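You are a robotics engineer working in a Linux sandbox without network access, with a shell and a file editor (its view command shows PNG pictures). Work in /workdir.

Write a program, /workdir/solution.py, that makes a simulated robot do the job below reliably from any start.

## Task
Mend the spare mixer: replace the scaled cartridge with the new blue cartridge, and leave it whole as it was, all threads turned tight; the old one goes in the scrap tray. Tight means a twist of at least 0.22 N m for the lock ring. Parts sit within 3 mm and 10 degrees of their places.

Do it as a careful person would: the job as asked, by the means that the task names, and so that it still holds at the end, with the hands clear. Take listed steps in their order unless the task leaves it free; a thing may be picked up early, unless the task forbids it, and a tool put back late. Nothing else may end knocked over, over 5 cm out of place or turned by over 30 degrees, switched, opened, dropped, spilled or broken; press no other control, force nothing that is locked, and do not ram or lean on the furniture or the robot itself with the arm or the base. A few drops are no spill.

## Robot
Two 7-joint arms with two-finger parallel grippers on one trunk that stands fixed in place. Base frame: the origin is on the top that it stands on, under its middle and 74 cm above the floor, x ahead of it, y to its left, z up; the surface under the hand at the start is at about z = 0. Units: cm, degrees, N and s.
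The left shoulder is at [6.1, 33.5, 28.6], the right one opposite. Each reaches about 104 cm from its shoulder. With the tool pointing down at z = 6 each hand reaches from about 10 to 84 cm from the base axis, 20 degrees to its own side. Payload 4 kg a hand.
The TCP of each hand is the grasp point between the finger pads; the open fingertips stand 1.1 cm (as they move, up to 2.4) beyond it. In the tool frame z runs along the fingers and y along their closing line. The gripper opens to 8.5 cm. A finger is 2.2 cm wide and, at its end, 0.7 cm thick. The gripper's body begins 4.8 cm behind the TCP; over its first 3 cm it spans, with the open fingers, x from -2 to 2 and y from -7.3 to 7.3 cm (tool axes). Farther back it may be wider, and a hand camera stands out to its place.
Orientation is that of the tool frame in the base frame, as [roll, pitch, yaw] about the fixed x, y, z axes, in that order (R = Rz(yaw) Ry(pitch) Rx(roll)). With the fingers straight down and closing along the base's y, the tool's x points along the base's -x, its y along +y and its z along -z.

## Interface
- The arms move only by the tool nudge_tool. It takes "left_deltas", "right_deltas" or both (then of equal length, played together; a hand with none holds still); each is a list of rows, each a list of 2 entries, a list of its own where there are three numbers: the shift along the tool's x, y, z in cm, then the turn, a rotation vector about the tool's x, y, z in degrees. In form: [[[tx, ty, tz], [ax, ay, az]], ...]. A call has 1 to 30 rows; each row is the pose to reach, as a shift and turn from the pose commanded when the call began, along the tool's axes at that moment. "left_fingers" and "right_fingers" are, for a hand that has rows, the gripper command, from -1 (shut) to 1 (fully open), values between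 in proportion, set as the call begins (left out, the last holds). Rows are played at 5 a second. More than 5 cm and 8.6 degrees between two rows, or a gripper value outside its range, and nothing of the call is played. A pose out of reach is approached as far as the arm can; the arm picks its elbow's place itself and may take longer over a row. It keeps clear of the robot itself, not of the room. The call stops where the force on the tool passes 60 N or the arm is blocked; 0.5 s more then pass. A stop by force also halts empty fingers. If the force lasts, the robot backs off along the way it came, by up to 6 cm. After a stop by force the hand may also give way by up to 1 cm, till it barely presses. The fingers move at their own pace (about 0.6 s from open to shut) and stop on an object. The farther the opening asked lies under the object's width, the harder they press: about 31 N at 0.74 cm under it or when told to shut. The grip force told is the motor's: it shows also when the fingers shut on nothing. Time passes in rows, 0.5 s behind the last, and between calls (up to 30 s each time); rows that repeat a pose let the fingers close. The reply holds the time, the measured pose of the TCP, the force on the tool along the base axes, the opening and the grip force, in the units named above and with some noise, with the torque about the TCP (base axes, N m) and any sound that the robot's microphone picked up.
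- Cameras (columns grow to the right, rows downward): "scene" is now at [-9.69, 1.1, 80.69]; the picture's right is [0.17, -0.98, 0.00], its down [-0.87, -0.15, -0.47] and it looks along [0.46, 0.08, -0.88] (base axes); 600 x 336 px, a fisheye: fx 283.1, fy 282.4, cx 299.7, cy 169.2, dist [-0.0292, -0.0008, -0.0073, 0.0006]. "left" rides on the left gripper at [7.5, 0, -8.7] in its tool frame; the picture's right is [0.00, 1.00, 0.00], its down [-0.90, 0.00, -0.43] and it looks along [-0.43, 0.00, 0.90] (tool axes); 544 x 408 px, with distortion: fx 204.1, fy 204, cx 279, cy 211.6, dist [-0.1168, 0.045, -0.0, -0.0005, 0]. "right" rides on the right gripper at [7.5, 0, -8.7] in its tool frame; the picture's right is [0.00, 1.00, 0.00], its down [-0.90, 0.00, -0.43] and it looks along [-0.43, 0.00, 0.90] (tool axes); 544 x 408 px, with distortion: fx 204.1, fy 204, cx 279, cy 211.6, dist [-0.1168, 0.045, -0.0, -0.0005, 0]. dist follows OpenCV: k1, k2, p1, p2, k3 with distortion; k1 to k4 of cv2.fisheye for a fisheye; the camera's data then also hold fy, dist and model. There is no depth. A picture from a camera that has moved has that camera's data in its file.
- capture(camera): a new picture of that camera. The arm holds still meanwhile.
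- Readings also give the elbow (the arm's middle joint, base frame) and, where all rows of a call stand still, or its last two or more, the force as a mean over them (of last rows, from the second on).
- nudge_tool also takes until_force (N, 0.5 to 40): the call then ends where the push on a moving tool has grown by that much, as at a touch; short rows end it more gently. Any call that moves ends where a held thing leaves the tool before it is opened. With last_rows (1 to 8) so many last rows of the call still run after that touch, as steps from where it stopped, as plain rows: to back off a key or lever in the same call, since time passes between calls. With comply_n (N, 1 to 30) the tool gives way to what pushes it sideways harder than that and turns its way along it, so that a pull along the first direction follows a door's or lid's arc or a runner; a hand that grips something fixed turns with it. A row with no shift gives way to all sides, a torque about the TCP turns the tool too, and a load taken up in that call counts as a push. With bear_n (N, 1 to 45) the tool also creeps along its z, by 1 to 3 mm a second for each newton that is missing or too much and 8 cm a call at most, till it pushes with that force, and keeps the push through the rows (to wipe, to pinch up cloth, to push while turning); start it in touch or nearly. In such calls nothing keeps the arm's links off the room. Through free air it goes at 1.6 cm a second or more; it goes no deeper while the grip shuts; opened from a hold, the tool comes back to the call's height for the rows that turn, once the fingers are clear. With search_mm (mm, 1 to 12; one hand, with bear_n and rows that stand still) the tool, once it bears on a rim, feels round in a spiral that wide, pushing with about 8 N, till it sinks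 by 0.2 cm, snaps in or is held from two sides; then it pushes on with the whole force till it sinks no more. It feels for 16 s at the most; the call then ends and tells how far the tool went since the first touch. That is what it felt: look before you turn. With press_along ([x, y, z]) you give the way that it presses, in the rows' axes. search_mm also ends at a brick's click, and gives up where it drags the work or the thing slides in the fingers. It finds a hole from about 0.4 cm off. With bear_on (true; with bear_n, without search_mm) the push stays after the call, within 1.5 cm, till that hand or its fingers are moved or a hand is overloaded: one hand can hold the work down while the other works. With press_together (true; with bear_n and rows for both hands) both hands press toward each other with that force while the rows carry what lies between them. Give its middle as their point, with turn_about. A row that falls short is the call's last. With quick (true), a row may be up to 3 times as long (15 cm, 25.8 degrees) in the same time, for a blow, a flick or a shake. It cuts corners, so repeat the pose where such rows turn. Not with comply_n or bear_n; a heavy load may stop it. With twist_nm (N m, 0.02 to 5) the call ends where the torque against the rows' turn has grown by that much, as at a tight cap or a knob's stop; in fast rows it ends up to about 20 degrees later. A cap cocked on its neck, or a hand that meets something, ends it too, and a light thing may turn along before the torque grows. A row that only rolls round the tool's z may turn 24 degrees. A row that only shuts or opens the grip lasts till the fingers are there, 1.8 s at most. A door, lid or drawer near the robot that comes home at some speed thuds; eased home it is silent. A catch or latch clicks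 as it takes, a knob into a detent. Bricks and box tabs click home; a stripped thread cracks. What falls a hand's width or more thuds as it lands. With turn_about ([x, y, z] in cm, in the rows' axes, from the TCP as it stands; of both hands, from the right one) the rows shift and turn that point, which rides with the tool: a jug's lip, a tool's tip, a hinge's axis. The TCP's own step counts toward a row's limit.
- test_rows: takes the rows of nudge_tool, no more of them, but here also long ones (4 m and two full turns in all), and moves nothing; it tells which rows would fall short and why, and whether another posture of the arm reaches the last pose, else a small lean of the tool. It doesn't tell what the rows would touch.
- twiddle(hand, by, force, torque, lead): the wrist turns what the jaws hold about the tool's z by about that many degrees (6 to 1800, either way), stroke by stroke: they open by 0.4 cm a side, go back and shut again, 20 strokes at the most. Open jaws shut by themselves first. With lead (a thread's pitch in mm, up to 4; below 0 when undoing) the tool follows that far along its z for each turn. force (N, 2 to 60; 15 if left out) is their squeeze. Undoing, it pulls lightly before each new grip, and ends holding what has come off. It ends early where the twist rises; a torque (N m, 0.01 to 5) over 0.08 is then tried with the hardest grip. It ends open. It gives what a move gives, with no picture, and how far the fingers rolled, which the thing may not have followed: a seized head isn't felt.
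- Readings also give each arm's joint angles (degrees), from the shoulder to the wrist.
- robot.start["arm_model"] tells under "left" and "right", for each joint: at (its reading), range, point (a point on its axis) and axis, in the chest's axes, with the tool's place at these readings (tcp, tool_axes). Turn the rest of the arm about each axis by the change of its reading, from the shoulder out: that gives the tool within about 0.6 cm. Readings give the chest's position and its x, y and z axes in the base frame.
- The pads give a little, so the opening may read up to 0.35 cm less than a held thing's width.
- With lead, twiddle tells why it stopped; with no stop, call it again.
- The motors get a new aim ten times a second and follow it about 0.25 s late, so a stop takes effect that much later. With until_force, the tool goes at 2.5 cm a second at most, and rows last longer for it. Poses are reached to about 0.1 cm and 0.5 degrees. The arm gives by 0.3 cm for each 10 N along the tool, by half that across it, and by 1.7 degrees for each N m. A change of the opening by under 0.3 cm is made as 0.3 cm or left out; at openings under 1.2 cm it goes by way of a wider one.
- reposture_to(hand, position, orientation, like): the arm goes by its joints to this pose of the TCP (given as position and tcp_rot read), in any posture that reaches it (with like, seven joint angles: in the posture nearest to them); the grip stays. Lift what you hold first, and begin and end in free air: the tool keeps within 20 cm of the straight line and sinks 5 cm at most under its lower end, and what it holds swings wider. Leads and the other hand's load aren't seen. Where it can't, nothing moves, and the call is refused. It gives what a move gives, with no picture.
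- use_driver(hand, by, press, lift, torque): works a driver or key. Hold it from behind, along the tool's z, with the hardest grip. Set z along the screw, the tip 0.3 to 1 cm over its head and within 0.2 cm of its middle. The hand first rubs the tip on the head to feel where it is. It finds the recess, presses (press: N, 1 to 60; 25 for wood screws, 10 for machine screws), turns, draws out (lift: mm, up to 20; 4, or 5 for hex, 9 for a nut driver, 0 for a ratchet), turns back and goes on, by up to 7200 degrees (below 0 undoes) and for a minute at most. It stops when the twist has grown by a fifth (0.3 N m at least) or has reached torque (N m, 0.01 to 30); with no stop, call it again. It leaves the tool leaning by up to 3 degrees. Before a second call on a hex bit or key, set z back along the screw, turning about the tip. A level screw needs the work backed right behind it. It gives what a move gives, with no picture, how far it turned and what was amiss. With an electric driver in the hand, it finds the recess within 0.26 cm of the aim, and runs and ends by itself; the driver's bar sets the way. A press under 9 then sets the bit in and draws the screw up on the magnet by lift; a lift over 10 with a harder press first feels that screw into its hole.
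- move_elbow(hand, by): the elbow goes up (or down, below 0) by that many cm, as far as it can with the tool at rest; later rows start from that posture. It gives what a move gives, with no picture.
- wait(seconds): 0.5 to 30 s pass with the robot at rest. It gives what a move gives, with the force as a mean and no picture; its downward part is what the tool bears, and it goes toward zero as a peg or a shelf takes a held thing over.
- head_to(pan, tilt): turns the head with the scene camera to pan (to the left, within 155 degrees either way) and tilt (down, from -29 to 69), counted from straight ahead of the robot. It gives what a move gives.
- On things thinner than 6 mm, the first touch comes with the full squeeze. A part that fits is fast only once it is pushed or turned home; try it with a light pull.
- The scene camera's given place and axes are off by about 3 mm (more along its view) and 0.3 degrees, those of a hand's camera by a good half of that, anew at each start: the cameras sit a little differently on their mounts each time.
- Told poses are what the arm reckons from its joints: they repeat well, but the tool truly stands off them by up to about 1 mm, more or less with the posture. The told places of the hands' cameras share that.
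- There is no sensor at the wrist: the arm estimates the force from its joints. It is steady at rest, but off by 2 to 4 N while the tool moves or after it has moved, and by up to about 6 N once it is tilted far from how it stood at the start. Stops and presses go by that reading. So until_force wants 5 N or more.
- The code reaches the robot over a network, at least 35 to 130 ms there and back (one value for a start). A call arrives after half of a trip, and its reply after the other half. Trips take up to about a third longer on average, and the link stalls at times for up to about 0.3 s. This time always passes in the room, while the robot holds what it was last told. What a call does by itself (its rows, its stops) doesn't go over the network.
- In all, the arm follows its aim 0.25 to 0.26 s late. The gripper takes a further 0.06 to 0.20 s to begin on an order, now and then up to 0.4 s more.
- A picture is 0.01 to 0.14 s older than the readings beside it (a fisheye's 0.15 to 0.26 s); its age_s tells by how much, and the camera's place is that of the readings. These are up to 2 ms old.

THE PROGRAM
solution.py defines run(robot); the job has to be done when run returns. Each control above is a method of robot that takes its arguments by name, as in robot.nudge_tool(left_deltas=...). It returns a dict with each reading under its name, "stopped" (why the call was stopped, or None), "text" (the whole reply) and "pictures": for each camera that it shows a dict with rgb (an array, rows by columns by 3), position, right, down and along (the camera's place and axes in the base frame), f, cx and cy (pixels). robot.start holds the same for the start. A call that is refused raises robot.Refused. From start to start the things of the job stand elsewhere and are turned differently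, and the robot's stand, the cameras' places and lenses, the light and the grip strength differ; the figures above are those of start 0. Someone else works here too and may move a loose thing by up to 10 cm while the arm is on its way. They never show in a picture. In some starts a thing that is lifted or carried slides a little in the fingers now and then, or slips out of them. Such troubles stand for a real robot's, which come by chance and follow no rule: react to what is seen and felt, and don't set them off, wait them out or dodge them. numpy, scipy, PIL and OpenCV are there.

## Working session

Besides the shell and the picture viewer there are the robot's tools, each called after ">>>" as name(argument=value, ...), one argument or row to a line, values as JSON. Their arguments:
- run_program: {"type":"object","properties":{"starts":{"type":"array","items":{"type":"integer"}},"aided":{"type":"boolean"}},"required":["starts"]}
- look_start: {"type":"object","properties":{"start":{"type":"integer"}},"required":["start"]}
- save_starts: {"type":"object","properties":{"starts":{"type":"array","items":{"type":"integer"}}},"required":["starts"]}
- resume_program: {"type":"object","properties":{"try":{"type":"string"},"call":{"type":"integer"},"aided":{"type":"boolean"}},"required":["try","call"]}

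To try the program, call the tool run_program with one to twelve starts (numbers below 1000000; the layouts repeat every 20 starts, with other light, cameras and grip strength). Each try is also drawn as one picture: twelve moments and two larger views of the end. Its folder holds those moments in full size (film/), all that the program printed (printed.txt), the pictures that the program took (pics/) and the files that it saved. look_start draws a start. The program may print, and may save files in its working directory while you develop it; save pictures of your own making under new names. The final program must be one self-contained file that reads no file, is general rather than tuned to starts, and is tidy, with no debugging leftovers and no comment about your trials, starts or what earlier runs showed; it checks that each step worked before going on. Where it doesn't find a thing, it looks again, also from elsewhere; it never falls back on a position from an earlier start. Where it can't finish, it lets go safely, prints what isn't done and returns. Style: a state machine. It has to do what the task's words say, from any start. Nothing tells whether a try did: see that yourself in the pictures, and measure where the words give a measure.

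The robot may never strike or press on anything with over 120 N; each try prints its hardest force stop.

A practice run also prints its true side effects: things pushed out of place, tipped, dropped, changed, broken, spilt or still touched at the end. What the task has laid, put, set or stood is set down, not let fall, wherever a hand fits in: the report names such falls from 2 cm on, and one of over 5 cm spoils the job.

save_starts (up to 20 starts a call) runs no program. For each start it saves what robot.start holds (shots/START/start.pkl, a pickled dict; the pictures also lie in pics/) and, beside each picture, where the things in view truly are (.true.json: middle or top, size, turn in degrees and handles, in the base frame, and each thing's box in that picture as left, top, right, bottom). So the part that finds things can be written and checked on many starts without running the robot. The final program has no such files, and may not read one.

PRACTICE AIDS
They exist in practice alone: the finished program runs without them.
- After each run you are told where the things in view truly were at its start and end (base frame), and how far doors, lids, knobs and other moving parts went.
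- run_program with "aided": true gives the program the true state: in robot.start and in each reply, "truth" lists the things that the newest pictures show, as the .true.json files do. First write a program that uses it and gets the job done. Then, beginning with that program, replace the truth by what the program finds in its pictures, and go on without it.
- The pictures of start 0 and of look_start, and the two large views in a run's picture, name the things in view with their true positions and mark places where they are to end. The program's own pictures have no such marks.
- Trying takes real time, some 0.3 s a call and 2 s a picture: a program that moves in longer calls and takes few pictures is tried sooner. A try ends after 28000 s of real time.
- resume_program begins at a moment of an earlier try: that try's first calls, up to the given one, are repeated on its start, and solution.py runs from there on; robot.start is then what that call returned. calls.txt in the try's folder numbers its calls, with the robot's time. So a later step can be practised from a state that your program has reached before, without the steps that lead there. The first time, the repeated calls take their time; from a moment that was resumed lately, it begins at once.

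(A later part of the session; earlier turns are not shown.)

>>> run_program(
  starts=[2,3,4,5,6,7],
  aided=true,
)

```text
start 2: the program ran to its end; ended at 379 s after 237 calls; force stops 0; side effects: none; picture: runs/018_start2/film.png
truly, at the start (base frame, cm): blue cartridge middle [33.8, 27.4, 4.4], turned 116.0 degrees; dome cover middle [35.1, 3.5, 15.3], turned -90.0 degrees; mixer handle middle [35.1, 6.9, 18.5], turned -90.0 degrees; mixer scrap top [39.6, -14.5, 1.4], turned -90.0 degrees; tidy tray middle [56.6, -9.0, 78.2], turned -90.0 degrees; tidy parts board middle [59.1, -9.0, 78.7], turned -90.0 degrees; spare mixer middle [35.1, 8.4, 8.1], turned -90.0 degrees; scrap tray middle [39.6, -14.5, 2.3], turned -90.0 degrees; sponge cradle middle [53.1, -29.0, 79.1], turned -95.0 degrees
truly, at the end (base frame, cm): dome cover middle [35.1, 3.5, 15.3], turned -89.0 degrees; mixer handle middle [35.1, 6.9, 18.5], turned -90.0 degrees; scaled cartridge middle [39.5, -14.7, 4.8], turned -90.0 degrees; mixer scrap top [39.6, -14.5, 1.4], turned -90.0 degrees; spare mixer middle [35.1, 8.3, 8.1], turned -90.0 degrees; mixer parts board middle [33.6, 6.0, 0.5], turned -90.0 degrees; scrap tray middle [39.6, -14.5, 2.3], turned -90.0 degrees; mixer leaflet middle [62.1, -25.9, 13.3], turned -88.0 degrees
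right elbow [2.19, -34.28, 70.5] [11.5, -5.7, 19.3, 105.6, 1.6, 79.9, 137.4]
    >> 23.0 heard: pop
    >> 38.8 heard: pop
pull [35.13, 3.54, 16.59] stop [35.1, 8.3, 8.1]
pull [35.11, 3.5, 17.67] None [35.1, 8.3, 8.1]
!! INHAND 159.5 scaled cartridge [ 0.01 -0.    0.27] tilt 0 [39.6, -14.7, 20.7] tcp [ 39.62 -14.56  24.98] op 0.87
seat blue cartridge [35.16, 3.47, 19.15] [11.8, 18.6] 0 -90.0
seat lock ring [35.14, 3.5, 16.93] [14.5, 16.2] 0 -89.0
do 0 [14.4, 16.1] 1.0 [-179.9, 0.0, -179.9] [-2.3, 3.4, 2.0] [0.19, -0.33, 0.06] None [35.1, 8.3, 8.1] -90.0
do 1 [14.3, 16.0] 91.0 [-179.9, 0.1, 179.8] [-4.6, 0.5, 4.1] [-0.15, -0.19, -0.08] None [35.1, 8.3, 8.1] -90.0
do 2 [14.2, 15.9] -179.0 [-179.8, -0.1, -179.7] [-5.1, -3.2, 0.1] [0.42, -0.2, -0.08] None [35.1, 8.3, 8.1] -90.0
do 3 [14.1, 15.8] -89.0 [-179.9, 0.1, 179.7] [-0.4, -2.2, -0.1] [-0.09, 0.12, -0.18] None [35.1, 8.3, 8.1] -90.0
do 4 [14.1, 15.8] -94.0 [-179.9, 0.3, 75.4] [-0.6, -0.3, 0.4] [-0.23, 0.27, -0.19] stopped in row 3 (left hand): the torque grew by the amount asked; the commanded pose is now the measured one [35.1, 8.3, 8.1] -90.0
[0.08, -0.04, -0.1, -0.04]
!! INHAND 339.3 dome cover [0.12 0.03 0.  ] tilt 5 [35.1, 3.4, 15.6] tcp [35.15  3.52 16.57] op 5.51
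seat dome cover [35.15, 3.52, 16.57] [13.9, 17.2] 5 -90.0
!! INHAND 341.0 dome cover [-0.22  0.02  0.18] tilt 0 [35.1, 3.5, 15.4] tcp [35.17  3.4  16.55] op 7.52
touch [35.16, 3.41, 19.2]
    >> 348.6 heard: snap
pressed [35.25, 3.34, 19.1] [-6.7, 5.0, 28.8] snap
seat mixer handle [35.14, 3.34, 19.79] [17.1, 20.1] 0 -90.0
touch [35.09, 3.4, 21.77]
    >> 376.5 heard: snap
pressed [35.1, 3.39, 21.64] [-4.6, 4.2, 25.8] snap
END [('blue cartridge', [35.2, 3.3, 15.2], -90.0, 0), ('dome cover', [35.1, 3.5, 15.3], -89.0, 0), ('mixer handle', [35.1, 6.9, 18.5], -90.0, 0), ('spare mixer', [35.1, 8.3, 8.1], -90.0, 0), ('scrap tray', [39.6, -14.5, 2.3], -90.0, 0), ('scaled cartridge', [39.5, -14.7, 4.8], -90.0, 0), ('lock ring', [35.1, 3.5, 14.9], -94.0, 0)]

start 3: the program ran to its end; ended at 367 s after 237 calls; force stops 0; side effects: none; picture: runs/018_start3/film.png
truly, at the start (base frame, cm): blue cartridge middle [34.8, 23.9, 4.4], turned 114.0 degrees; dome cover middle [35.1, -1.5, 15.3], turned -90.0 degrees; mixer handle middle [35.1, 1.9, 18.5], turned -90.0 degrees; mixer scrap top [39.6, -19.5, 1.4], turned -90.0 degrees; spare mixer middle [35.1, 3.4, 8.1], turned -90.0 degrees; mixer parts board middle [33.6, 1.0, 0.5], turned -90.0 degrees; tidy tray middle [56.6, -14.0, 78.2], turned -90.0 degrees; tidy parts board middle [59.1, -14.0, 78.7], turned -90.0 degrees; scrap tray middle [39.6, -19.5, 2.3], turned -90.0 degrees; sponge cradle middle [53.1, -34.0, 79.1], turned -95.0 degrees; mixer leaflet middle [61.1, -18.0, 13.3], turned -90.0 degrees
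truly, at the end (base frame, cm): dome cover middle [35.1, -1.5, 15.3], turned -90.0 degrees; mixer handle middle [35.1, 1.9, 18.5], turned -90.0 degrees; scaled cartridge middle [39.6, -19.7, 4.8], turned -90.0 degrees; mixer scrap top [39.6, -19.5, 1.4], turned -90.0 degrees; spare mixer middle [35.1, 3.3, 8.1], turned -90.0 degrees; mixer parts board middle [33.6, 1.0, 0.5], turned -90.0 degrees; scrap tray middle [39.6, -19.5, 2.3], turned -90.0 degrees; mixer leaflet middle [61.1, -18.0, 13.3], turned -90.0 degrees
right elbow [3.52, -33.4, 70.6] [-2.7, -3.6, 16.1, 104.0, 0.9, 79.8, 148.7]
    >> 24.1 heard: pop
    >> 41.8 heard: pop
pull [35.09, -1.56, 16.59] stop [35.1, 3.3, 8.1]
pull [35.11, -1.5, 17.59] None [35.1, 3.3, 8.1]
seat blue cartridge [35.09, -1.57, 19.18] [11.8, 18.6] 0 -90.0
seat lock ring [35.07, -1.49, 16.9] [14.5, 16.2] 0 -89.0
do 0 [14.4, 16.1] 1.0 [-180.0, 0.1, -180.0] [0.5, -0.3, 2.4] [0.1, 0.15, 0.19] None [35.1, 3.3, 8.1] -90.0
do 1 [14.3, 16.0] 91.0 [180.0, 0.0, 179.9] [0.3, -0.4, 2.4] [0.17, 0.1, 0.14] None [35.1, 3.3, 8.1] -90.0
do 2 [14.2, 15.9] -179.0 [-179.9, -0.2, 180.0] [1.2, -1.6, 2.5] [0.17, 0.2, 0.01] None [35.1, 3.3, 8.1] -90.0
do 3 [14.1, 15.8] -89.0 [-180.0, 0.1, 179.9] [-0.7, -0.2, 3.9] [0.54, -0.03, 0.15] None [35.1, 3.3, 8.1] -90.0
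do 4 [14.1, 15.8] -105.0 [-179.9, 0.1, 63.5] [2.0, 0.1, 1.3] [-0.07, -0.07, -0.27] stopped in row 4 (left hand): the torque grew by the amount asked; the commanded pose is now the measured one [35.1, 3.3, 8.1] -90.0
[-0.17, -0.15, 0.03, 0.2]
seat dome cover [35.09, -1.53, 16.47] [13.9, 16.8] 0 -90.0
touch [35.12, -1.56, 19.18]
    >> 338.3 heard: snap
pressed [35.17, -1.59, 19.05] [-3.2, 6.1, 28.0] snap
!! STOP move 339.1 [35.12, -1.66, 20.64] stopped in row 1 (left hand): the held thing left the tool; the commanded pose is now the measured one
seat mixer handle [35.1, -1.64, 19.7] [17.1, 20.1] 0 -90.0
touch [35.12, -1.63, 21.76]
    >> 365.4 heard: snap
pressed [35.13, -1.62, 21.62] [-4.5, 4.8, 28.2] snap
END [('blue cartridge', [35.1, -1.7, 15.2], -90.0, 0), ('dome cover', [35.1, -1.5, 15.3], -90.0, 0), ('mixer handle', [35.1, 1.9, 18.5], -90.0, 0), ('spare mixer', [35.1, 3.3, 8.1], -90.0, 0), ('scrap tray', [39.6, -19.5, 2.3], -90.0, 0), ('scaled cartridge', [39.6, -19.7, 4.8], -90.0, 0), ('lock ring', [35.1, -1.5, 14.9], -105.0, 0)]

start 4: the program ran to its end; ended at 354 s after 235 calls; force stops 0; side effects: none; picture: runs/018_start4/film.png
truly, at the start (base frame, cm): blue cartridge middle [28.3, 18.4, 4.4], turned 142.0 degrees; dome cover middle [30.1, -6.5, 15.3], turned -90.0 degrees; mixer handle middle [30.1, -3.1, 18.5], turned -90.0 degrees; mixer scrap top [34.6, -24.5, 1.4], turned -90.0 degrees; scrap tray middle [34.6, -24.5, 2.3], turned -90.0 degrees; spare mixer middle [30.1, -1.6, 8.1], turned -90.0 degrees; mixer leaflet middle [56.2, -25.6, 13.3], turned -95.0 degrees; mixer parts board middle [28.6, -4.0, 0.5], turned -90.0 degrees; tidy parts board middle [54.1, -19.0, 78.7], turned -90.0 degrees
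truly, at the end (base frame, cm): dome cover middle [30.1, -6.6, 15.3], turned -83.0 degrees; mixer handle middle [30.1, -3.2, 18.5], turned -90.0 degrees; scaled cartridge middle [34.6, -24.8, 4.8], turned -90.0 degrees; mixer scrap top [34.6, -24.5, 1.4], turned -90.0 degrees; spare mixer middle [30.1, -1.7, 8.1], turned -90.0 degrees; mixer parts board middle [28.6, -4.0, 0.5], turned -90.0 degrees; scrap tray middle [34.6, -24.5, 2.3], turned -90.0 degrees; mixer leaflet middle [56.2, -25.6, 13.3], turned -95.0 degrees
right elbow [1.6, -47.01, 68.02] [68.7, -21.2, 74.2, 102.5, 20.4, 83.8, 131.9]
    >> 23.4 heard: pop
    >> 36.6 heard: pop
pull [30.11, -6.47, 16.61] stop [30.1, -1.6, 8.1]
pull [30.02, -6.55, 17.71] None [30.1, -1.7, 8.1]
!! INHAND 180.1 blue cartridge [-0.04  0.01  0.2 ] tilt 0 [30.1, -6.7, 19.2] tcp [30.07 -6.53 23.42] op 0.88
seat blue cartridge [30.09, -6.55, 19.49] [11.8, 18.6] 0 -90.0
seat lock ring [30.1, -6.6, 16.86] [14.5, 16.2] 0 -89.0
do 0 [14.4, 16.1] 1.0 [179.8, 0.2, -179.9] [1.2, 1.7, 0.4] [0.32, 0.07, 0.16] None [30.1, -1.7, 8.1] -90.0
!! INHAND 220.0 lock ring [-0.12  0.21  0.08] tilt 0 [30.1, -6.5, 15.3] tcp [30.01 -6.7  16.77] op 6.4
do 1 [14.3, 16.0] 91.0 [-180.0, -0.2, 179.9] [-0.9, -0.4, 0.8] [0.29, 0.06, 0.09] None [30.1, -1.7, 8.1] -90.0
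do 2 [14.2, 15.9] -179.0 [-180.0, 0.4, -180.0] [-0.3, 0.8, 0.5] [-0.16, -0.13, 0.15] None [30.1, -1.7, 8.1] -90.0
do 3 [14.1, 15.8] -89.0 [-179.9, -0.2, -179.9] [0.5, 1.4, 0.7] [0.15, -0.02, 0.09] None [30.1, -1.7, 8.1] -90.0
do 4 [14.1, 15.8] -104.0 [179.8, -0.1, 71.7] [2.6, -1.2, 0.9] [0.17, 0.22, -0.08] stopped in row 3 (left hand): the torque grew by the amount asked; the commanded pose is now the measured one [30.1, -1.7, 8.1] -90.0
[0.05, 0.25, 0.26, 0.28]
seat dome cover [30.07, -6.51, 16.39] [13.9, 16.8] 0 -83.0
touch [30.14, -6.62, 19.17]
    >> 324.9 heard: snap
pressed [30.19, -6.63, 19.01] [-3.4, 7.5, 28.3] snap
seat mixer handle [30.08, -6.53, 19.8] [17.1, 20.1] 0 -90.0
touch [30.11, -6.58, 21.74]
    >> 352.1 heard: snap
pressed [30.13, -6.64, 21.61] [-2.9, 5.2, 26.1] snap
END [('blue cartridge', [30.1, -6.8, 15.2], -90.0, 0), ('dome cover', [30.1, -6.6, 15.3], -83.0, 0), ('mixer handle', [30.1, -3.2, 18.5], -90.0, 0), ('scrap tray', [34.6, -24.5, 2.3], -90.0, 0), ('spare mixer', [30.1, -1.7, 8.1], -90.0, 0), ('scaled cartridge', [34.6, -24.8, 4.8], -90.0, 0), ('lock ring', [30.1, -6.6, 14.9], -104.0, 0)]

start 5: the program ran to its end; ended at 213 s after 150 calls; force stops 0; side effects: none; picture: runs/018_start5/film.png
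truly, at the start (base frame, cm): blue cartridge middle [36.4, 20.8, 4.4], turned -119.0 degrees; dome cover middle [35.1, -6.5, 15.3], turned -90.0 degrees; mixer handle middle [35.1, -3.1, 18.5], turned -90.0 degrees; mixer scrap top [39.6, -24.5, 1.4], turned -90.0 degrees; mixer leaflet middle [61.1, -27.2, 13.3], turned -95.0 degrees; scrap tray middle [39.6, -24.5, 2.3], turned -90.0 degrees; spare mixer middle [35.1, -1.6, 8.1], turned -90.0 degrees; mixer parts board middle [33.6, -4.0, 0.5], turned -90.0 degrees; tidy parts board middle [59.1, -19.0, 78.7], turned -90.0 degrees
truly, at the end (base frame, cm): blue cartridge middle [35.2, -6.7, 15.2], turned -90.0 degrees; lock ring middle [24.5, -24.0, 1.9], turned -165.0 degrees; dome cover middle [25.1, -15.4, 2.5], turned -90.0 degrees; mixer handle middle [24.1, -3.5, 2.5], turned -90.0 degrees; scaled cartridge middle [39.7, -24.8, 4.8], turned -90.0 degrees; mixer scrap top [39.6, -24.5, 1.4], turned -90.0 degrees; scrap tray middle [39.6, -24.5, 2.3], turned -90.0 degrees; spare mixer middle [35.1, -1.6, 8.1], turned -90.0 degrees; mixer parts board middle [33.6, -4.0, 0.5], turned -90.0 degrees; mixer leaflet middle [61.1, -27.2, 13.3], turned -95.0 degrees
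right elbow [5.4, -33.31, 70.7] [-67.7, 0.6, -39.4, 100.0, 0.6, 79.3, 158.2]
    >> 23.4 heard: pop
    >> 42.2 heard: pop
pull [35.12, -6.45, 16.67] stop [35.1, -1.6, 8.1]
pull [35.01, -6.49, 17.58] None [35.1, -1.6, 8.1]
seat blue cartridge [35.17, -6.49, 19.19] [11.8, 18.6] 0 -90.0
!! INHAND 208.4 lock ring [-0.51  0.09 17.31] tilt 0 [24.5, -24.0, 1.9] tcp [ 25.05 -23.95  20.58] op 0.0
!! STOP move 208.4 [25.05, -23.95, 20.58] stopped in row 6 (left hand): the held thing left the tool; the commanded pose is now the measured one
LOST lock ring op 0.0 t 208.4
[('blue cartridge', [35.2, -6.7, 15.2], -90.0, 0), ('dome cover', [25.1, -15.4, 2.5], -90.0, 0), ('mixer handle', [24.1, -3.5, 2.5], -90.0, 0), ('scrap tray', [39.6, -24.5, 2.3], -90.0, 0), ('spare mixer', [35.1, -1.6, 8.1], -90.0, 0), ('scaled cartridge', [39.7, -24.8, 4.8], -90.0, 0), ('lock ring', [24.5, -24.0, 1.9], -165.0, 0)]

start 6: the program ran to its end; ended at 373 s after 239 calls; force stops 0; side effects: none; picture: runs/018_start6/film.png
truly, at the start (base frame, cm): blue cartridge middle [28.0, 23.4, 4.4], turned 165.0 degrees; dome cover middle [30.1, -1.5, 15.3], turned -90.0 degrees; mixer handle middle [30.1, 1.9, 18.5], turned -90.0 degrees; mixer scrap top [34.6, -19.5, 1.4], turned -90.0 degrees; mixer leaflet middle [55.7, -32.7, 13.3], turned -87.0 degrees; scrap tray middle [34.6, -19.5, 2.3], turned -90.0 degrees; spare mixer middle [30.1, 3.4, 8.1], turned -90.0 degrees; tidy parts board middle [54.1, -14.0, 78.7], turned -90.0 degrees; mixer parts board middle [28.6, 1.0, 0.5], turned -90.0 degrees; tidy tray middle [51.6, -14.0, 78.2], turned -90.0 degrees; sponge cradle middle [48.1, -34.0, 79.1], turned -95.0 degrees
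truly, at the end (base frame, cm): dome cover middle [30.1, -1.5, 15.3], turned -90.0 degrees; mixer handle middle [30.1, 1.9, 18.5], turned -90.0 degrees; scaled cartridge middle [34.6, -19.7, 4.8], turned -90.0 degrees; mixer scrap top [34.6, -19.5, 1.4], turned -90.0 degrees; spare mixer middle [30.1, 3.3, 8.1], turned -90.0 degrees; mixer parts board middle [28.6, 1.0, 0.5], turned -90.0 degrees; scrap tray middle [34.6, -19.5, 2.3], turned -90.0 degrees; mixer leaflet middle [55.7, -32.7, 13.3], turned -87.0 degrees
right elbow [4.0, -31.3, 70.59] [-55.3, -3.0, -32.9, 102.7, -1.9, 79.8, 152.7]
    >> 24.3 heard: pop
    >> 38.4 heard: pop
pull [30.07, -1.52, 16.62] stop [30.1, 3.4, 8.1]
pull [30.2, -1.48, 17.64] None [30.1, 3.4, 8.1]
seat blue cartridge [30.1, -1.52, 19.17] [11.8, 18.6] 1 -90.0
seat lock ring [30.09, -1.51, 16.85] [14.5, 16.2] 0 -91.0
do 0 [14.4, 16.1] -1.0 [-180.0, 0.1, 179.9] [-0.1, -0.4, 2.6] [0.07, 0.05, 0.14] None [30.1, 3.3, 8.1] -90.0
do 1 [14.3, 16.0] 89.0 [179.8, -0.1, 179.8] [-3.0, -2.2, 0.1] [0.08, 0.13, 0.05] None [30.1, 3.4, 8.1] -90.0
do 2 [14.2, 15.9] 179.0 [-179.9, 0.2, -179.7] [0.7, 0.4, 2.6] [0.24, 0.16, 0.0] None [30.1, 3.3, 8.1] -90.0
do 3 [14.1, 15.8] -91.0 [180.0, -0.1, -179.9] [-0.2, 0.2, 0.2] [-0.29, 0.18, 0.13] None [30.1, 3.3, 8.1] -90.0
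do 4 [14.1, 15.8] -108.0 [179.9, 0.2, 60.9] [0.1, -2.6, 1.3] [0.45, 0.43, -0.14] stopped in row 4 (left hand): the torque grew by the amount asked; the commanded pose is now the measured one [30.1, 3.3, 8.1] -90.0
[-0.02, -0.17, -0.13, -0.03]
seat dome cover [30.12, -1.55, 16.41] [13.9, 16.8] 0 -90.0
touch [30.1, -1.62, 19.19]
    >> 343.6 heard: snap
pressed [30.17, -1.68, 19.04] [-3.0, 6.0, 26.0] snap
!! STOP move 344.5 [30.1, -1.7, 20.68] stopped in row 1 (left hand): the held thing left the tool; the commanded pose is now the measured one
seat mixer handle [30.06, -1.53, 19.72] [17.1, 20.1] 0 -90.0
touch [30.03, -1.66, 21.77]
    >> 370.7 heard: snap
pressed [30.06, -1.66, 21.62] [-3.3, 4.8, 27.1] snap
END [('blue cartridge', [30.1, -1.7, 15.2], -90.0, 0), ('dome cover', [30.1, -1.5, 15.3], -90.0, 0), ('mixer handle', [30.1, 1.9, 18.5], -90.0, 0), ('scrap tray', [34.6, -19.5, 2.3], -90.0, 0), ('spare mixer', [30.1, 3.3, 8.1], -90.0, 0), ('scaled cartridge', [34.6, -19.7, 4.8], -90.0, 0), ('lock ring', [30.1, -1.5, 14.9], -108.0, 0)]

start 7: the program ran to its end; ended at 381 s after 237 calls; force stops 0; side effects: none; picture: runs/018_start7/film.png
truly, at the start (base frame, cm): blue cartridge middle [34.6, 20.3, 4.4], turned 50.0 degrees; dome cover middle [35.1, -6.5, 15.3], turned -90.0 degrees; mixer handle middle [35.1, -3.1, 18.5], turned -90.0 degrees; mixer scrap top [39.6, -24.5, 1.4], turned -90.0 degrees; mixer leaflet middle [59.8, -28.9, 13.3], turned -89.0 degrees; scrap tray middle [39.6, -24.5, 2.3], turned -90.0 degrees; spare mixer middle [35.1, -1.6, 8.1], turned -90.0 degrees; mixer parts board middle [33.6, -4.0, 0.5], turned -90.0 degrees; tidy tray middle [56.6, -19.0, 78.2], turned -90.0 degrees; tidy parts board middle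 [59.1, -19.0, 78.7], turned -90.0 degrees; square flask middle [54.6, 1.0, 83.0], turned -84.0 degrees
truly, at the end (base frame, cm): dome cover middle [35.1, -6.5, 15.3], turned -89.0 degrees; mixer handle middle [35.1, -3.1, 18.5], turned -89.0 degrees; scaled cartridge middle [39.7, -24.6, 4.8], turned -90.0 degrees; mixer scrap top [39.6, -24.5, 1.4], turned -90.0 degrees; spare mixer middle [35.1, -1.6, 8.1], turned -90.0 degrees; mixer parts board middle [33.6, -4.0, 0.5], turned -90.0 degrees; scrap tray middle [39.6, -24.5, 2.3], turned -90.0 degrees; mixer leaflet middle [59.8, -28.9, 13.3], turned -89.0 degrees
right elbow [5.5, -33.59, 70.72] [-68.6, 1.1, -39.9, 99.7, 0.3, 79.7, 158.4]
    >> 25.2 heard: pop
!! INHAND 41.5 dome cover [-0.03  0.03  0.78] tilt 1 [35.0, -6.4, 21.2] tcp [35.05 -6.44 23.03] op 5.53
    >> 41.5 heard: pop
pull [35.12, -6.49, 16.64] stop [35.1, -1.6, 8.1]
pull [34.99, -6.53, 17.67] None [35.1, -1.6, 8.1]
seat blue cartridge [35.17, -6.46, 19.19] [11.8, 18.6] 0 -90.0
seat lock ring [35.09, -6.46, 16.92] [14.5, 16.2] 0 -83.0
do 0 [14.4, 16.1] 9.0 [180.0, -0.1, 179.8] [6.0, -4.4, -1.4] [0.23, 0.51, 0.04] None [35.1, -1.6, 8.1] -90.0
do 1 [14.3, 16.0] 100.0 [-179.9, 0.0, -179.8] [3.6, -5.5, 1.8] [0.34, 0.53, -0.17] None [35.1, -1.6, 8.1] -90.0
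do 2 [14.2, 15.9] -170.0 [-179.9, 0.0, -179.7] [0.4, -1.5, 2.4] [-0.05, 0.34, 0.06] None [35.1, -1.6, 8.1] -90.0
do 3 [14.1, 15.8] -79.0 [-179.9, -0.1, 179.7] [2.6, -4.5, -1.8] [0.11, 0.52, -0.06] None [35.1, -1.6, 8.1] -90.0
do 4 [14.1, 15.8] -103.0 [180.0, 0.0, 69.4] [3.0, -2.0, -1.1] [-0.2, 0.34, -0.56] stopped in row 4 (left hand): the torque grew by the amount asked; the commanded pose is now the measured one [35.1, -1.6, 8.1] -90.0
[-0.41, -0.26, -0.3, -0.31]
seat dome cover [35.13, -6.46, 16.44] [13.9, 16.8] 0 -90.0
touch [35.12, -6.44, 19.21]
    >> 351.8 heard: snap
pressed [35.4, -6.49, 19.08] [2.2, 2.0, 28.3] snap
!! STOP move 352.7 [35.06, -6.44, 20.48] stopped in row 1 (left hand): the held thing left the tool; the commanded pose is now the measured one
seat mixer handle [35.08, -6.45, 19.74] [17.1, 20.1] 0 -90.0
!! INHAND 371.4 mixer handle [-0.11  0.02  0.26] tilt 5 [35.1, -3.0, 18.4] tcp [35.08 -6.45 19.74] op 5.53
touch [35.04, -6.46, 21.8]
    >> 379.3 heard: snap
pressed [35.06, -6.46, 21.66] [-2.3, 4.7, 26.5] snap
END [('blue cartridge', [35.1, -6.6, 15.2], -90.0, 0), ('dome cover', [35.1, -6.5, 15.3], -89.0, 0), ('mixer handle', [35.1, -3.1, 18.5], -89.0, 0), ('scrap tray', [39.6, -24.5, 2.3], -90.0, 0), ('spare mixer', [35.1, -1.6, 8.1], -90.0, 0), ('scaled cartridge', [39.7, -24.6, 4.8], -90.0, 0), ('lock ring', [35.1, -6.5, 14.9], -103.0, 0)]
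```

```bash
cd /workdir; for r in runs/01[89]* runs/02*; do echo == $r; grep '!!\|LOST' $r/printed.txt | cut -c1-200; done
```

```text
== runs/018_start2
!! INHAND 159.5 scaled cartridge [ 0.01 -0.    0.27] tilt 0 [39.6, -14.7, 20.7] tcp [ 39.62 -14.56  24.98] op 0.87
!! INHAND 339.3 dome cover [0.12 0.03 0.  ] tilt 5 [35.1, 3.4, 15.6] tcp [35.15  3.52 16.57] op 5.51
!! INHAND 341.0 dome cover [-0.22  0.02  0.18] tilt 0 [35.1, 3.5, 15.4] tcp [35.17  3.4  16.55] op 7.52
== runs/018_start3
!! STOP move 339.1 [35.12, -1.66, 20.64] stopped in row 1 (left hand): the held thing left the tool; the commanded pose is now the measured one
== runs/018_start4
!! INHAND 180.1 blue cartridge [-0.04  0.01  0.2 ] tilt 0 [30.1, -6.7, 19.2] tcp [30.07 -6.53 23.42] op 0.88
!! INHAND 220.0 lock ring [-0.12  0.21  0.08] tilt 0 [30.1, -6.5, 15.3] tcp [30.01 -6.7  16.77] op 6.4
== runs/018_start5
!! INHAND 208.4 lock ring [-0.51  0.09 17.31] tilt 0 [24.5, -24.0, 1.9] tcp [ 25.05 -23.95  20.58] op 0.0
!! STOP move 208.4 [25.05, -23.95, 20.58] stopped in row 6 (left hand): the held thing left the tool; the commanded pose is now the measured one
LOST lock ring op 0.0 t 208.4
== runs/018_start6
!! STOP move 344.5 [30.1, -1.7, 20.68] stopped in row 1 (left hand): the held thing left the tool; the commanded pose is now the measured one
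== runs/018_start7
!! INHAND 41.5 dome cover [-0.03  0.03  0.78] tilt 1 [35.0, -6.4, 21.2] tcp [35.05 -6.44 23.03] op 5.53
!! STOP move 352.7 [35.06, -6.44, 20.48] stopped in row 1 (left hand): the held thing left the tool; the commanded pose is now the measured one
!! INHAND 371.4 mixer handle [-0.11  0.02  0.26] tilt 5 [35.1, -3.0, 18.4] tcp [35.08 -6.45 19.74] op 5.53
== runs/02*grep: runs/02*/printed.txt: No such file or directory
```

```bash
cd /workdir && ls && ls dev runs && cat dev/lib.py && cat dev/a1.py
```

```text
dev
pics
runs
shots
solution.py
start0
dev:
a1.py
e1.py
e10.py
e11.py
e2.py
e3.py
e4.py
e5.py
e6.py
e7.py
e8.py
e9.py
kin.py
lib.py
m.sh
mont.py
tol.py

runs:
002_start0
003_start0
004_start0
005_start0
006_start0
007_start0
008_start0
009_start0
010_start0
011_start0
012_start0
013_start0
014_start0
015_start0
016_start0
017_start1
018_start2
018_start3
018_start4
018_start5
018_start6
018_start7
import numpy as np, cv2, pickle, time
from scipy.spatial.transform import Rotation as Rot

def rpy(a): return Rot.from_euler('xyz', a, degrees=True).as_matrix()
def rz(a): return Rot.from_euler('z', a, degrees=True).as_matrix()
def ry(a): return Rot.from_euler('y', a, degrees=True).as_matrix()
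def rx(a): return Rot.from_euler('x', a, degrees=True).as_matrix()
DOWN = np.diag([-1., 1., -1.])
def down(yaw=0., lean=0.):
    # lean>0: fingers point forward (away from camera side)
    return rz(yaw) @ ry(-lean) @ DOWN

class Bot:
    def __init__(s, robot):
        s.r = robot; s.last = robot.start; s.n = 0
        s.cmd = {h: s.pose(h) for h in ('left', 'right')}
    def pose(s, h):
        return np.array(s.last[h + '_position'], float), rpy(s.last[h + '_tcp_rot'])
    def take(s, rep):
        if 'left_position' in rep: s.last = rep
        return rep
    def show(s, h, tag=''):
        L = s.last
        print(tag, 't', L['time'], h, L[h+'_position'], L[h+'_tcp_rot'], 'F', L[h+'_wrist_force'], 'T', L[h+'_ft_torque'], 'op', L[h+'_opening'], 'g', L[h+'_grip_force'], 'J7', L[h+'_joint angles'][6], (L['stopped'] or '')[:70])
    def extra(s):
        keep=[l for l in s.last['text'].split('\n') if not l.startswith(('left_','right_','chest','head','time'))]
        keep=[l for l in keep if 'joints allow' not in l and 'stops so far' not in l and not l.startswith('stopped in')]
        if keep: print('    >>', ' | '.join(keep))
    def rows(s, h, p, R, step=4., ang=8., nmin=1):
        p0, R0 = s.cmd[h]
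        d = R0.T @ (np.array(p, float) - p0)
        rv = Rot.from_matrix(R0.T @ R).as_rotvec(degrees=True)
        roll = np.linalg.norm(rv[:2]) < 1e-3
        n = int(max(nmin, np.ceil(np.linalg.norm(d) / step), np.ceil(np.linalg.norm(rv) / ang)))
        return [[(d * k / n).tolist(), (rv * k / n).tolist()] for k in range(1, n + 1)]
    def move(s, h, p=None, R=None, fingers=None, step=4., ang=8., hold=0, nmin=1, tag='', **kw):
        p = s.cmd[h][0] if p is None else np.array(p, float)
        R = s.cmd[h][1] if R is None else R
        rows = s.rows(h, p, R, step, ang, nmin)
        if len(rows) + hold > 30:
            p0, R0 = s.cmd[h]
            rv = Rot.from_matrix(R0.T @ R).as_rotvec()
            s.move(h, (p0 + p) / 2, R0 @ Rot.from_rotvec(rv / 2).as_matrix(), fingers, step, ang, **kw)
            if s.last['stopped']: return s.last
            return s.move(h, p, R, fingers, step, ang, hold, tag=tag, **kw)
        rows += [rows[-1]] * hold
        a = {h + '_deltas': rows}
        if fingers is not None: a[h + '_fingers'] = float(fingers)
        rep = s.take(s.r.nudge_tool(**a, **kw))
        if rep['stopped'] or 'bear_n' in kw or 'comply_n' in kw: s.cmd[h] = s.pose(h)
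        else: s.cmd[h] = (p, R)
        s.show(h, tag or 'move'); s.extra()
        return rep
    def grip(s, h, width, n=4, tag='grip'):
        return s.move(h, fingers=np.clip(width / 8.5 * 2 - 1, -1, 1), hold=n - 1, tag=tag)
    def sync(s, h): s.cmd[h] = s.pose(h)
    def call(s, name, h, **kw):
        rep = s.take(getattr(s.r, name)(**kw))
        s.sync(h); s.show(h, name); s.extra()
        return rep
    def snap(s, cam, name=None):
        rep = s.r.capture(camera=cam)
        pic = rep['pictures'][cam]
        if name:
            pickle.dump(dict(pic=pic, last={k: v for k, v in s.last.items() if k != 'pictures'}, truth=rep.get('truth')), open(name + '.pkl', 'wb'))
        return rep
def thing(rep, name):
    for t in rep.get('truth') or []:
        if t['name'] == name: return t

def tr(b,*names,rep=None):
    rep=rep or b.last
    print('      T',[(t['name'],t.get('centre'),t.get('yaw'),t.get('tilt'),t.get('foot_top_z')) for t in rep.get('truth',[]) if any(n in t['name'] for n in names)])
NAMES=['blue cartridge','lock ring','dome cover','mixer handle','scaled cartridge','spare mixer','scrap tray']
class A(Bot):
    def __init__(s,robot):
        s.T={}; s.held=None; s.rel=None; s.k=0; s.data=[]
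        Bot.__init__(s,robot); s.note(robot.start)
    def show(s,h,tag=''):
        L=s.last
        if L['stopped'] and 'as much as was asked' not in L['stopped']: print('!! STOP',tag,L['time'],L[h+'_position'],L['stopped'])
    def extra(s):
        keep=[l for l in s.last['text'].split('\n') if not l.startswith(('left_','right_','chest','head','time','stopped in','stops so')) and 'joints allow' not in l]
        if keep: print('    >>',s.last['time'], ' | '.join(keep))
    def take(s,rep):
        Bot.take(s,rep); s.note(rep); return rep
    def note(s,rep):
        p,R=s.pose('left')
        for t in rep.get('truth') or []:
            n=t['name']
            if n not in NAMES: continue
            o=s.T.get(n)
            if n==s.held:
                rel=R.T@(np.array(t['centre'])-p)
                if s.rel is None: s.rel=(rel,t['tilt'])
                elif np.linalg.norm(rel-s.rel[0])>0.2 or abs(t['tilt']-s.rel[1])>2:
                    print('!! INHAND',s.last['time'],n,np.round(rel-s.rel[0],2),'tilt',t['tilt'],t['centre'],'tcp',p,'op',s.last['left_opening']); s.rel=(rel,t['tilt'])
            elif o and (np.linalg.norm(np.array(o['centre'])-t['centre'])>0.25 or abs((o['yaw']-t['yaw']+180)%360-180)>3):
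                print('!! MOVED',s.last['time'],n,o['centre'],o['yaw'],'->',t['centre'],t['yaw'],t['tilt'],'tcp',p)
            s.T[n]=t
    def look(s,tag,cam='left'):
        rep=s.r.capture(camera=cam); s.note(rep)
        pic=rep['pictures'][cam]
        s.data.append(dict(tag=tag,pic=pic,last={k:v for k,v in s.last.items() if k not in('pictures','truth')},truth=rep.get('truth'),known=dict(s.T),held=s.held))
    def axis(s,n):
        t=s.T[n]; a=np.radians(t['yaw']); u=np.array([np.cos(a),np.sin(a)])
        k={'spare mixer':4.87,'mixer handle':3.38,'blue cartridge':-0.15,'scaled cartridge':-0.15}.get(n,0)
        return np.array(t['centre'][:2])+k*u
    def go(s,xy=None,z=None,yaw=None,**kw):
        h='left'; p,R=s.cmd[h]; p=p.copy()
        if xy is not None: p[:2]=xy
        if z is not None: p[2]=z
        if yaw is not None:
            while abs(yaw-s.yaw)>120:
                s.yaw+=np.sign(yaw-s.yaw)*100; s.move(h,None,down(s.yaw))
            s.yaw=yaw
        r=s.move(h,p,down(s.yaw),**kw)
        if not r['stopped'] and not kw.get('bear_n') and np.linalg.norm(s.pose(h)[0]-p)>0.15 and not s.held=='x':
            s.sync(h); r=s.move(h,p,down(s.yaw),hold=1)
        return r
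def W(w): return w/8.5*2-1
class Lost(Exception): pass
def run(robot):
    b=A(robot); b.yaw=0
    try: job(b)
    except Lost as e:
        print('LOST',e); b.held=None
        robot.wait(seconds=2); b.go(z=30,fingers=1); b.look('lost'); b.look('lost','scene'); print([(n,t['centre'],t['yaw'],t['tilt']) for n,t in b.T.items()])
    finally: pickle.dump(b.data,open('data.pkl','wb'))
def job(b):
    h='left'
    b.take(b.r.head_to(pan=0,tilt=62)); 
    c=b.axis('spare mixer')
    b.move('right',[33,c[1]-41,34],down(-50))
    b.look('scene','scene')
    print('right elbow',b.last['right_elbow'],b.last['right_joint angles'])
    def take(n,w):
        b.grip(h,0); b.held=n; b.rel=None; b.note(b.last)
        if abs(b.last['left_opening']-w)>0.3: raise Lost(n+' grip %s'%b.last['left_opening'])
    def chk(w):
        if abs(b.last['left_opening']-w)>0.3: raise Lost('%s op %s t %s'%(b.held,b.last['left_opening'],b.last['time']))
    def put(n,w,xy,z,yaw=None):
        b.go(xy,yaw=yaw); chk(w); b.go(z=z+1.5); chk(w); b.look('low '+n); b.go(z=z-1,step=0.3,until_force=6); chk(w)
        b.grip(h,min(8.5,w+2)); b.held=None; b.sync(h); b.go(z=z+6); b.look('put '+n); b.go(z=24)
    b.go(c,30,90); b.look('mixer0'); b.go(yaw=270); b.look('mixer0'); b.go(yaw=90); c=b.axis('spare mixer')
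    b.go(c,23); b.look('mixer1'); c=b.axis('spare mixer')
    b.go(c,19.6,fingers=W(5.5),hold=1); take('mixer handle',3.4); b.look('grip handle'); b.go(z=24,step=1); chk(3.4); b.look('lift handle')
    put('mixer handle',3.4,c+[-11,-0.5],3.6)
    b.go(c,21); b.look('mixer2'); c=b.axis('dome cover')
    b.go(c,16.3,fingers=W(7.5),hold=1); take('dome cover',5.5); b.look('grip dome'); b.go(z=23,step=1); chk(5.5); b.look('lift dome')
    put('dome cover',5.5,c+[-10,-9],3.5)
    b.go(c,20); b.look('mixer3'); b.go(yaw=270); b.look('mixer3'); b.go(yaw=0); b.look('mixer3'); c=b.axis('lock ring')
    z=16.3
    for k in range(6):
        b.go(c,z,0,fingers=W(6.4),hold=1); take('lock ring',4.87)
        rows=[[[0,0,-0.15*270/360*i/18],[0,0,-15*i]] for i in range(1,19)]
        r=b.take(b.r.nudge_tool(left_deltas=rows)); b.show(h); b.extra(); z+=0.1125; b.yaw=270; b.cmd[h]=(np.r_[c,z],down(270))
        if 0: print('undo',k,b.T['lock ring']['foot_top_z'],b.T['lock ring']['yaw'],r['left_wrist_force'],r['left_joint angles'],r['left_elbow'])
        if k>=2:
            r=b.move(h,[*c,z+0.9],step=0.15,until_force=6); print('pull',r['left_position'],r['stopped'] and 'stop',b.T['spare mixer']['centre'])
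            if not r['stopped']: break
            b.move(h,[*c,z])
        b.grip(h,6.4); b.held=None; b.sync(h)
    b.look('grip ring'); b.go(z=23,step=1); chk(4.87); b.look('lift ring')
    put('lock ring',4.87,c+[-10,-17.5],3.2,180)
    b.go(c,21,90); b.look('mixer4'); c=b.axis('scaled cartridge')
    b.go(c,19.2,fingers=W(3),hold=1); take('scaled cartridge',0.9); b.look('grip old'); b.go(z=25,step=1); chk(0.9); b.look('lift old')
    t=np.array(b.T['scrap tray']['centre'][:2]); put('scaled cartridge',0.9,t,8.8)
    b.go(c,19.5); b.look('mixer5'); b.go(z=25)
    n='blue cartridge'
    b.look('scene2','scene'); b.go(b.axis(n),25); b.look('far blue')
    for k in range(4):
        a=b.axis(n); ky=b.T[n]['yaw']
        yaw=min([y for y in (ky+90*i for i in range(-4,8)) if 45<=y<=315],key=lambda y:abs(y-180)+(0 if abs((y-ky)%360-180)<1 else 200))
        b.go(z=25); b.go(a,25,yaw); b.go(z=13); b.look('near blue')
        if np.linalg.norm(b.axis(n)-a)<0.2: break
    u=np.array([np.cos(np.radians(yaw)),np.sin(np.radians(yaw))])
    b.go(a+6*u,z=16); b.look('above blue'); b.go(a,13)
    b.go(z=8.4,fingers=W(3),hold=1); b.look('at blue'); take(n,0.9); b.look('grip blue'); b.go(z=25); chk(0.9); b.look('lift blue')
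    yin=(yaw-ky+b.T['spare mixer']['yaw'])%360
    if yin>315: yin-=360
    def seat(n,w,zh,zlo,yaw,zok):
        c=b.axis('spare mixer'); b.go(c,yaw=yaw); chk(w); b.go(z=zh,hold=2); chk(w); b.look('hover '+n)
        for k in range(5):
            c=b.axis('spare mixer'); b.go(b.cmd[h][0][:2]+c-b.axis(n),zh,hold=1)
            r=b.go(z=zlo,step=0.25,until_force=7); chk(w)
            print('seat',n,r['left_position'],b.T[n]['foot_top_z'],b.T[n]['tilt'],b.T[n]['yaw'])
            if b.T[n]['foot_top_z'][0]<zok: b.look('seated '+n); return
            b.go(z=zh)
        raise Lost('no seat')
    seat(n,0.9,23.3,18.4,yin,12)
    b.grip(h,3); b.held=None; b.sync(h); b.go(z=22,yaw=90); b.look('mixer6'); b.go(z=24)
    def fetch(n,w,z,yaw):
        for k in range(3):
            a=b.axis(n)
            if n=='mixer handle': yaw=(b.T[n]['yaw']+180)%360
            b.go(z=24); b.go(a,24,yaw); b.look('far '+n); b.go(z=z+6); b.look('near '+n)
            if np.linalg.norm(b.axis(n)-a)<0.2: break
        b.go(z=z,fingers=W(w+2),hold=1); b.look('at '+n); take(n,w); b.look('grip2 '+n); b.go(z=24); chk(w); b.look('lift2 '+n)
    fetch('lock ring',4.87,3.3,180)
    seat('lock ring',4.87,19,16,270,14.7)
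    c=b.cmd[h][0][:2]; z=b.pose(h)[0][2]-0.05
    for k in range(7):
        rows=[[[0,0,0.15*270/360*i/27],[0,0,10*i]] for i in range(1,28)]
        r=b.take(b.r.nudge_tool(left_deltas=rows,twist_nm=0.35)); b.extra()
        print('do',k,b.T['lock ring']['foot_top_z'],b.T['lock ring']['yaw'],r['left_tcp_rot'],r['left_wrist_force'],r['left_ft_torque'],r['stopped'],b.T['spare mixer']['centre'],b.T['spare mixer']['yaw'])
        st=r['stopped']
        if st: print([b.r.wait(seconds=0.5)['left_ft_torque'][2] for i in range(4)])
        b.grip(h,6.4); b.held=None; b.sync(h); b.yaw=(r['left_tcp_rot'][2]+180+45)%360-45
        if st: break
        z-=0.1125; b.go(c,z,270,hold=1); take('lock ring',4.87)
    b.go(z=21); b.go(yaw=90); b.look('mixer7'); b.go(z=24)
    def press(w,z):
        c=b.axis('spare mixer'); b.go(c,z+1.5,fingers=W(w),hold=2); r=b.go(z=z-0.6,step=0.25,until_force=6); print('touch',r['left_position'])
        r=b.move(h,hold=9,bear_n=27); print('pressed',r['left_position'],r['left_wrist_force'],r.get('heard'))
        b.move(h,b.cmd[h][0]+[0,0,3]); b.sync(h)
    fetch('dome cover',5.5,3.5,90); seat('dome cover',5.5,19.3,15.8,90,14.1)
    b.grip(h,7.5); b.held=None; b.sync(h); b.go(z=20.5); press(3.0,19.1); b.look('mixer8'); b.go(z=24)
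    fetch('mixer handle',3.4,3.6,90); seat('mixer handle',3.4,22,19,90,17.3)
    b.grip(h,5.5); b.held=None; b.sync(h); b.go(z=23.5); press(0.0,21.9); b.look('mixer9'); b.go(z=30); b.look('end')
    print('END',[(n,t['centre'],t['yaw'],t['tilt']) for n,t in b.T.items()])
```

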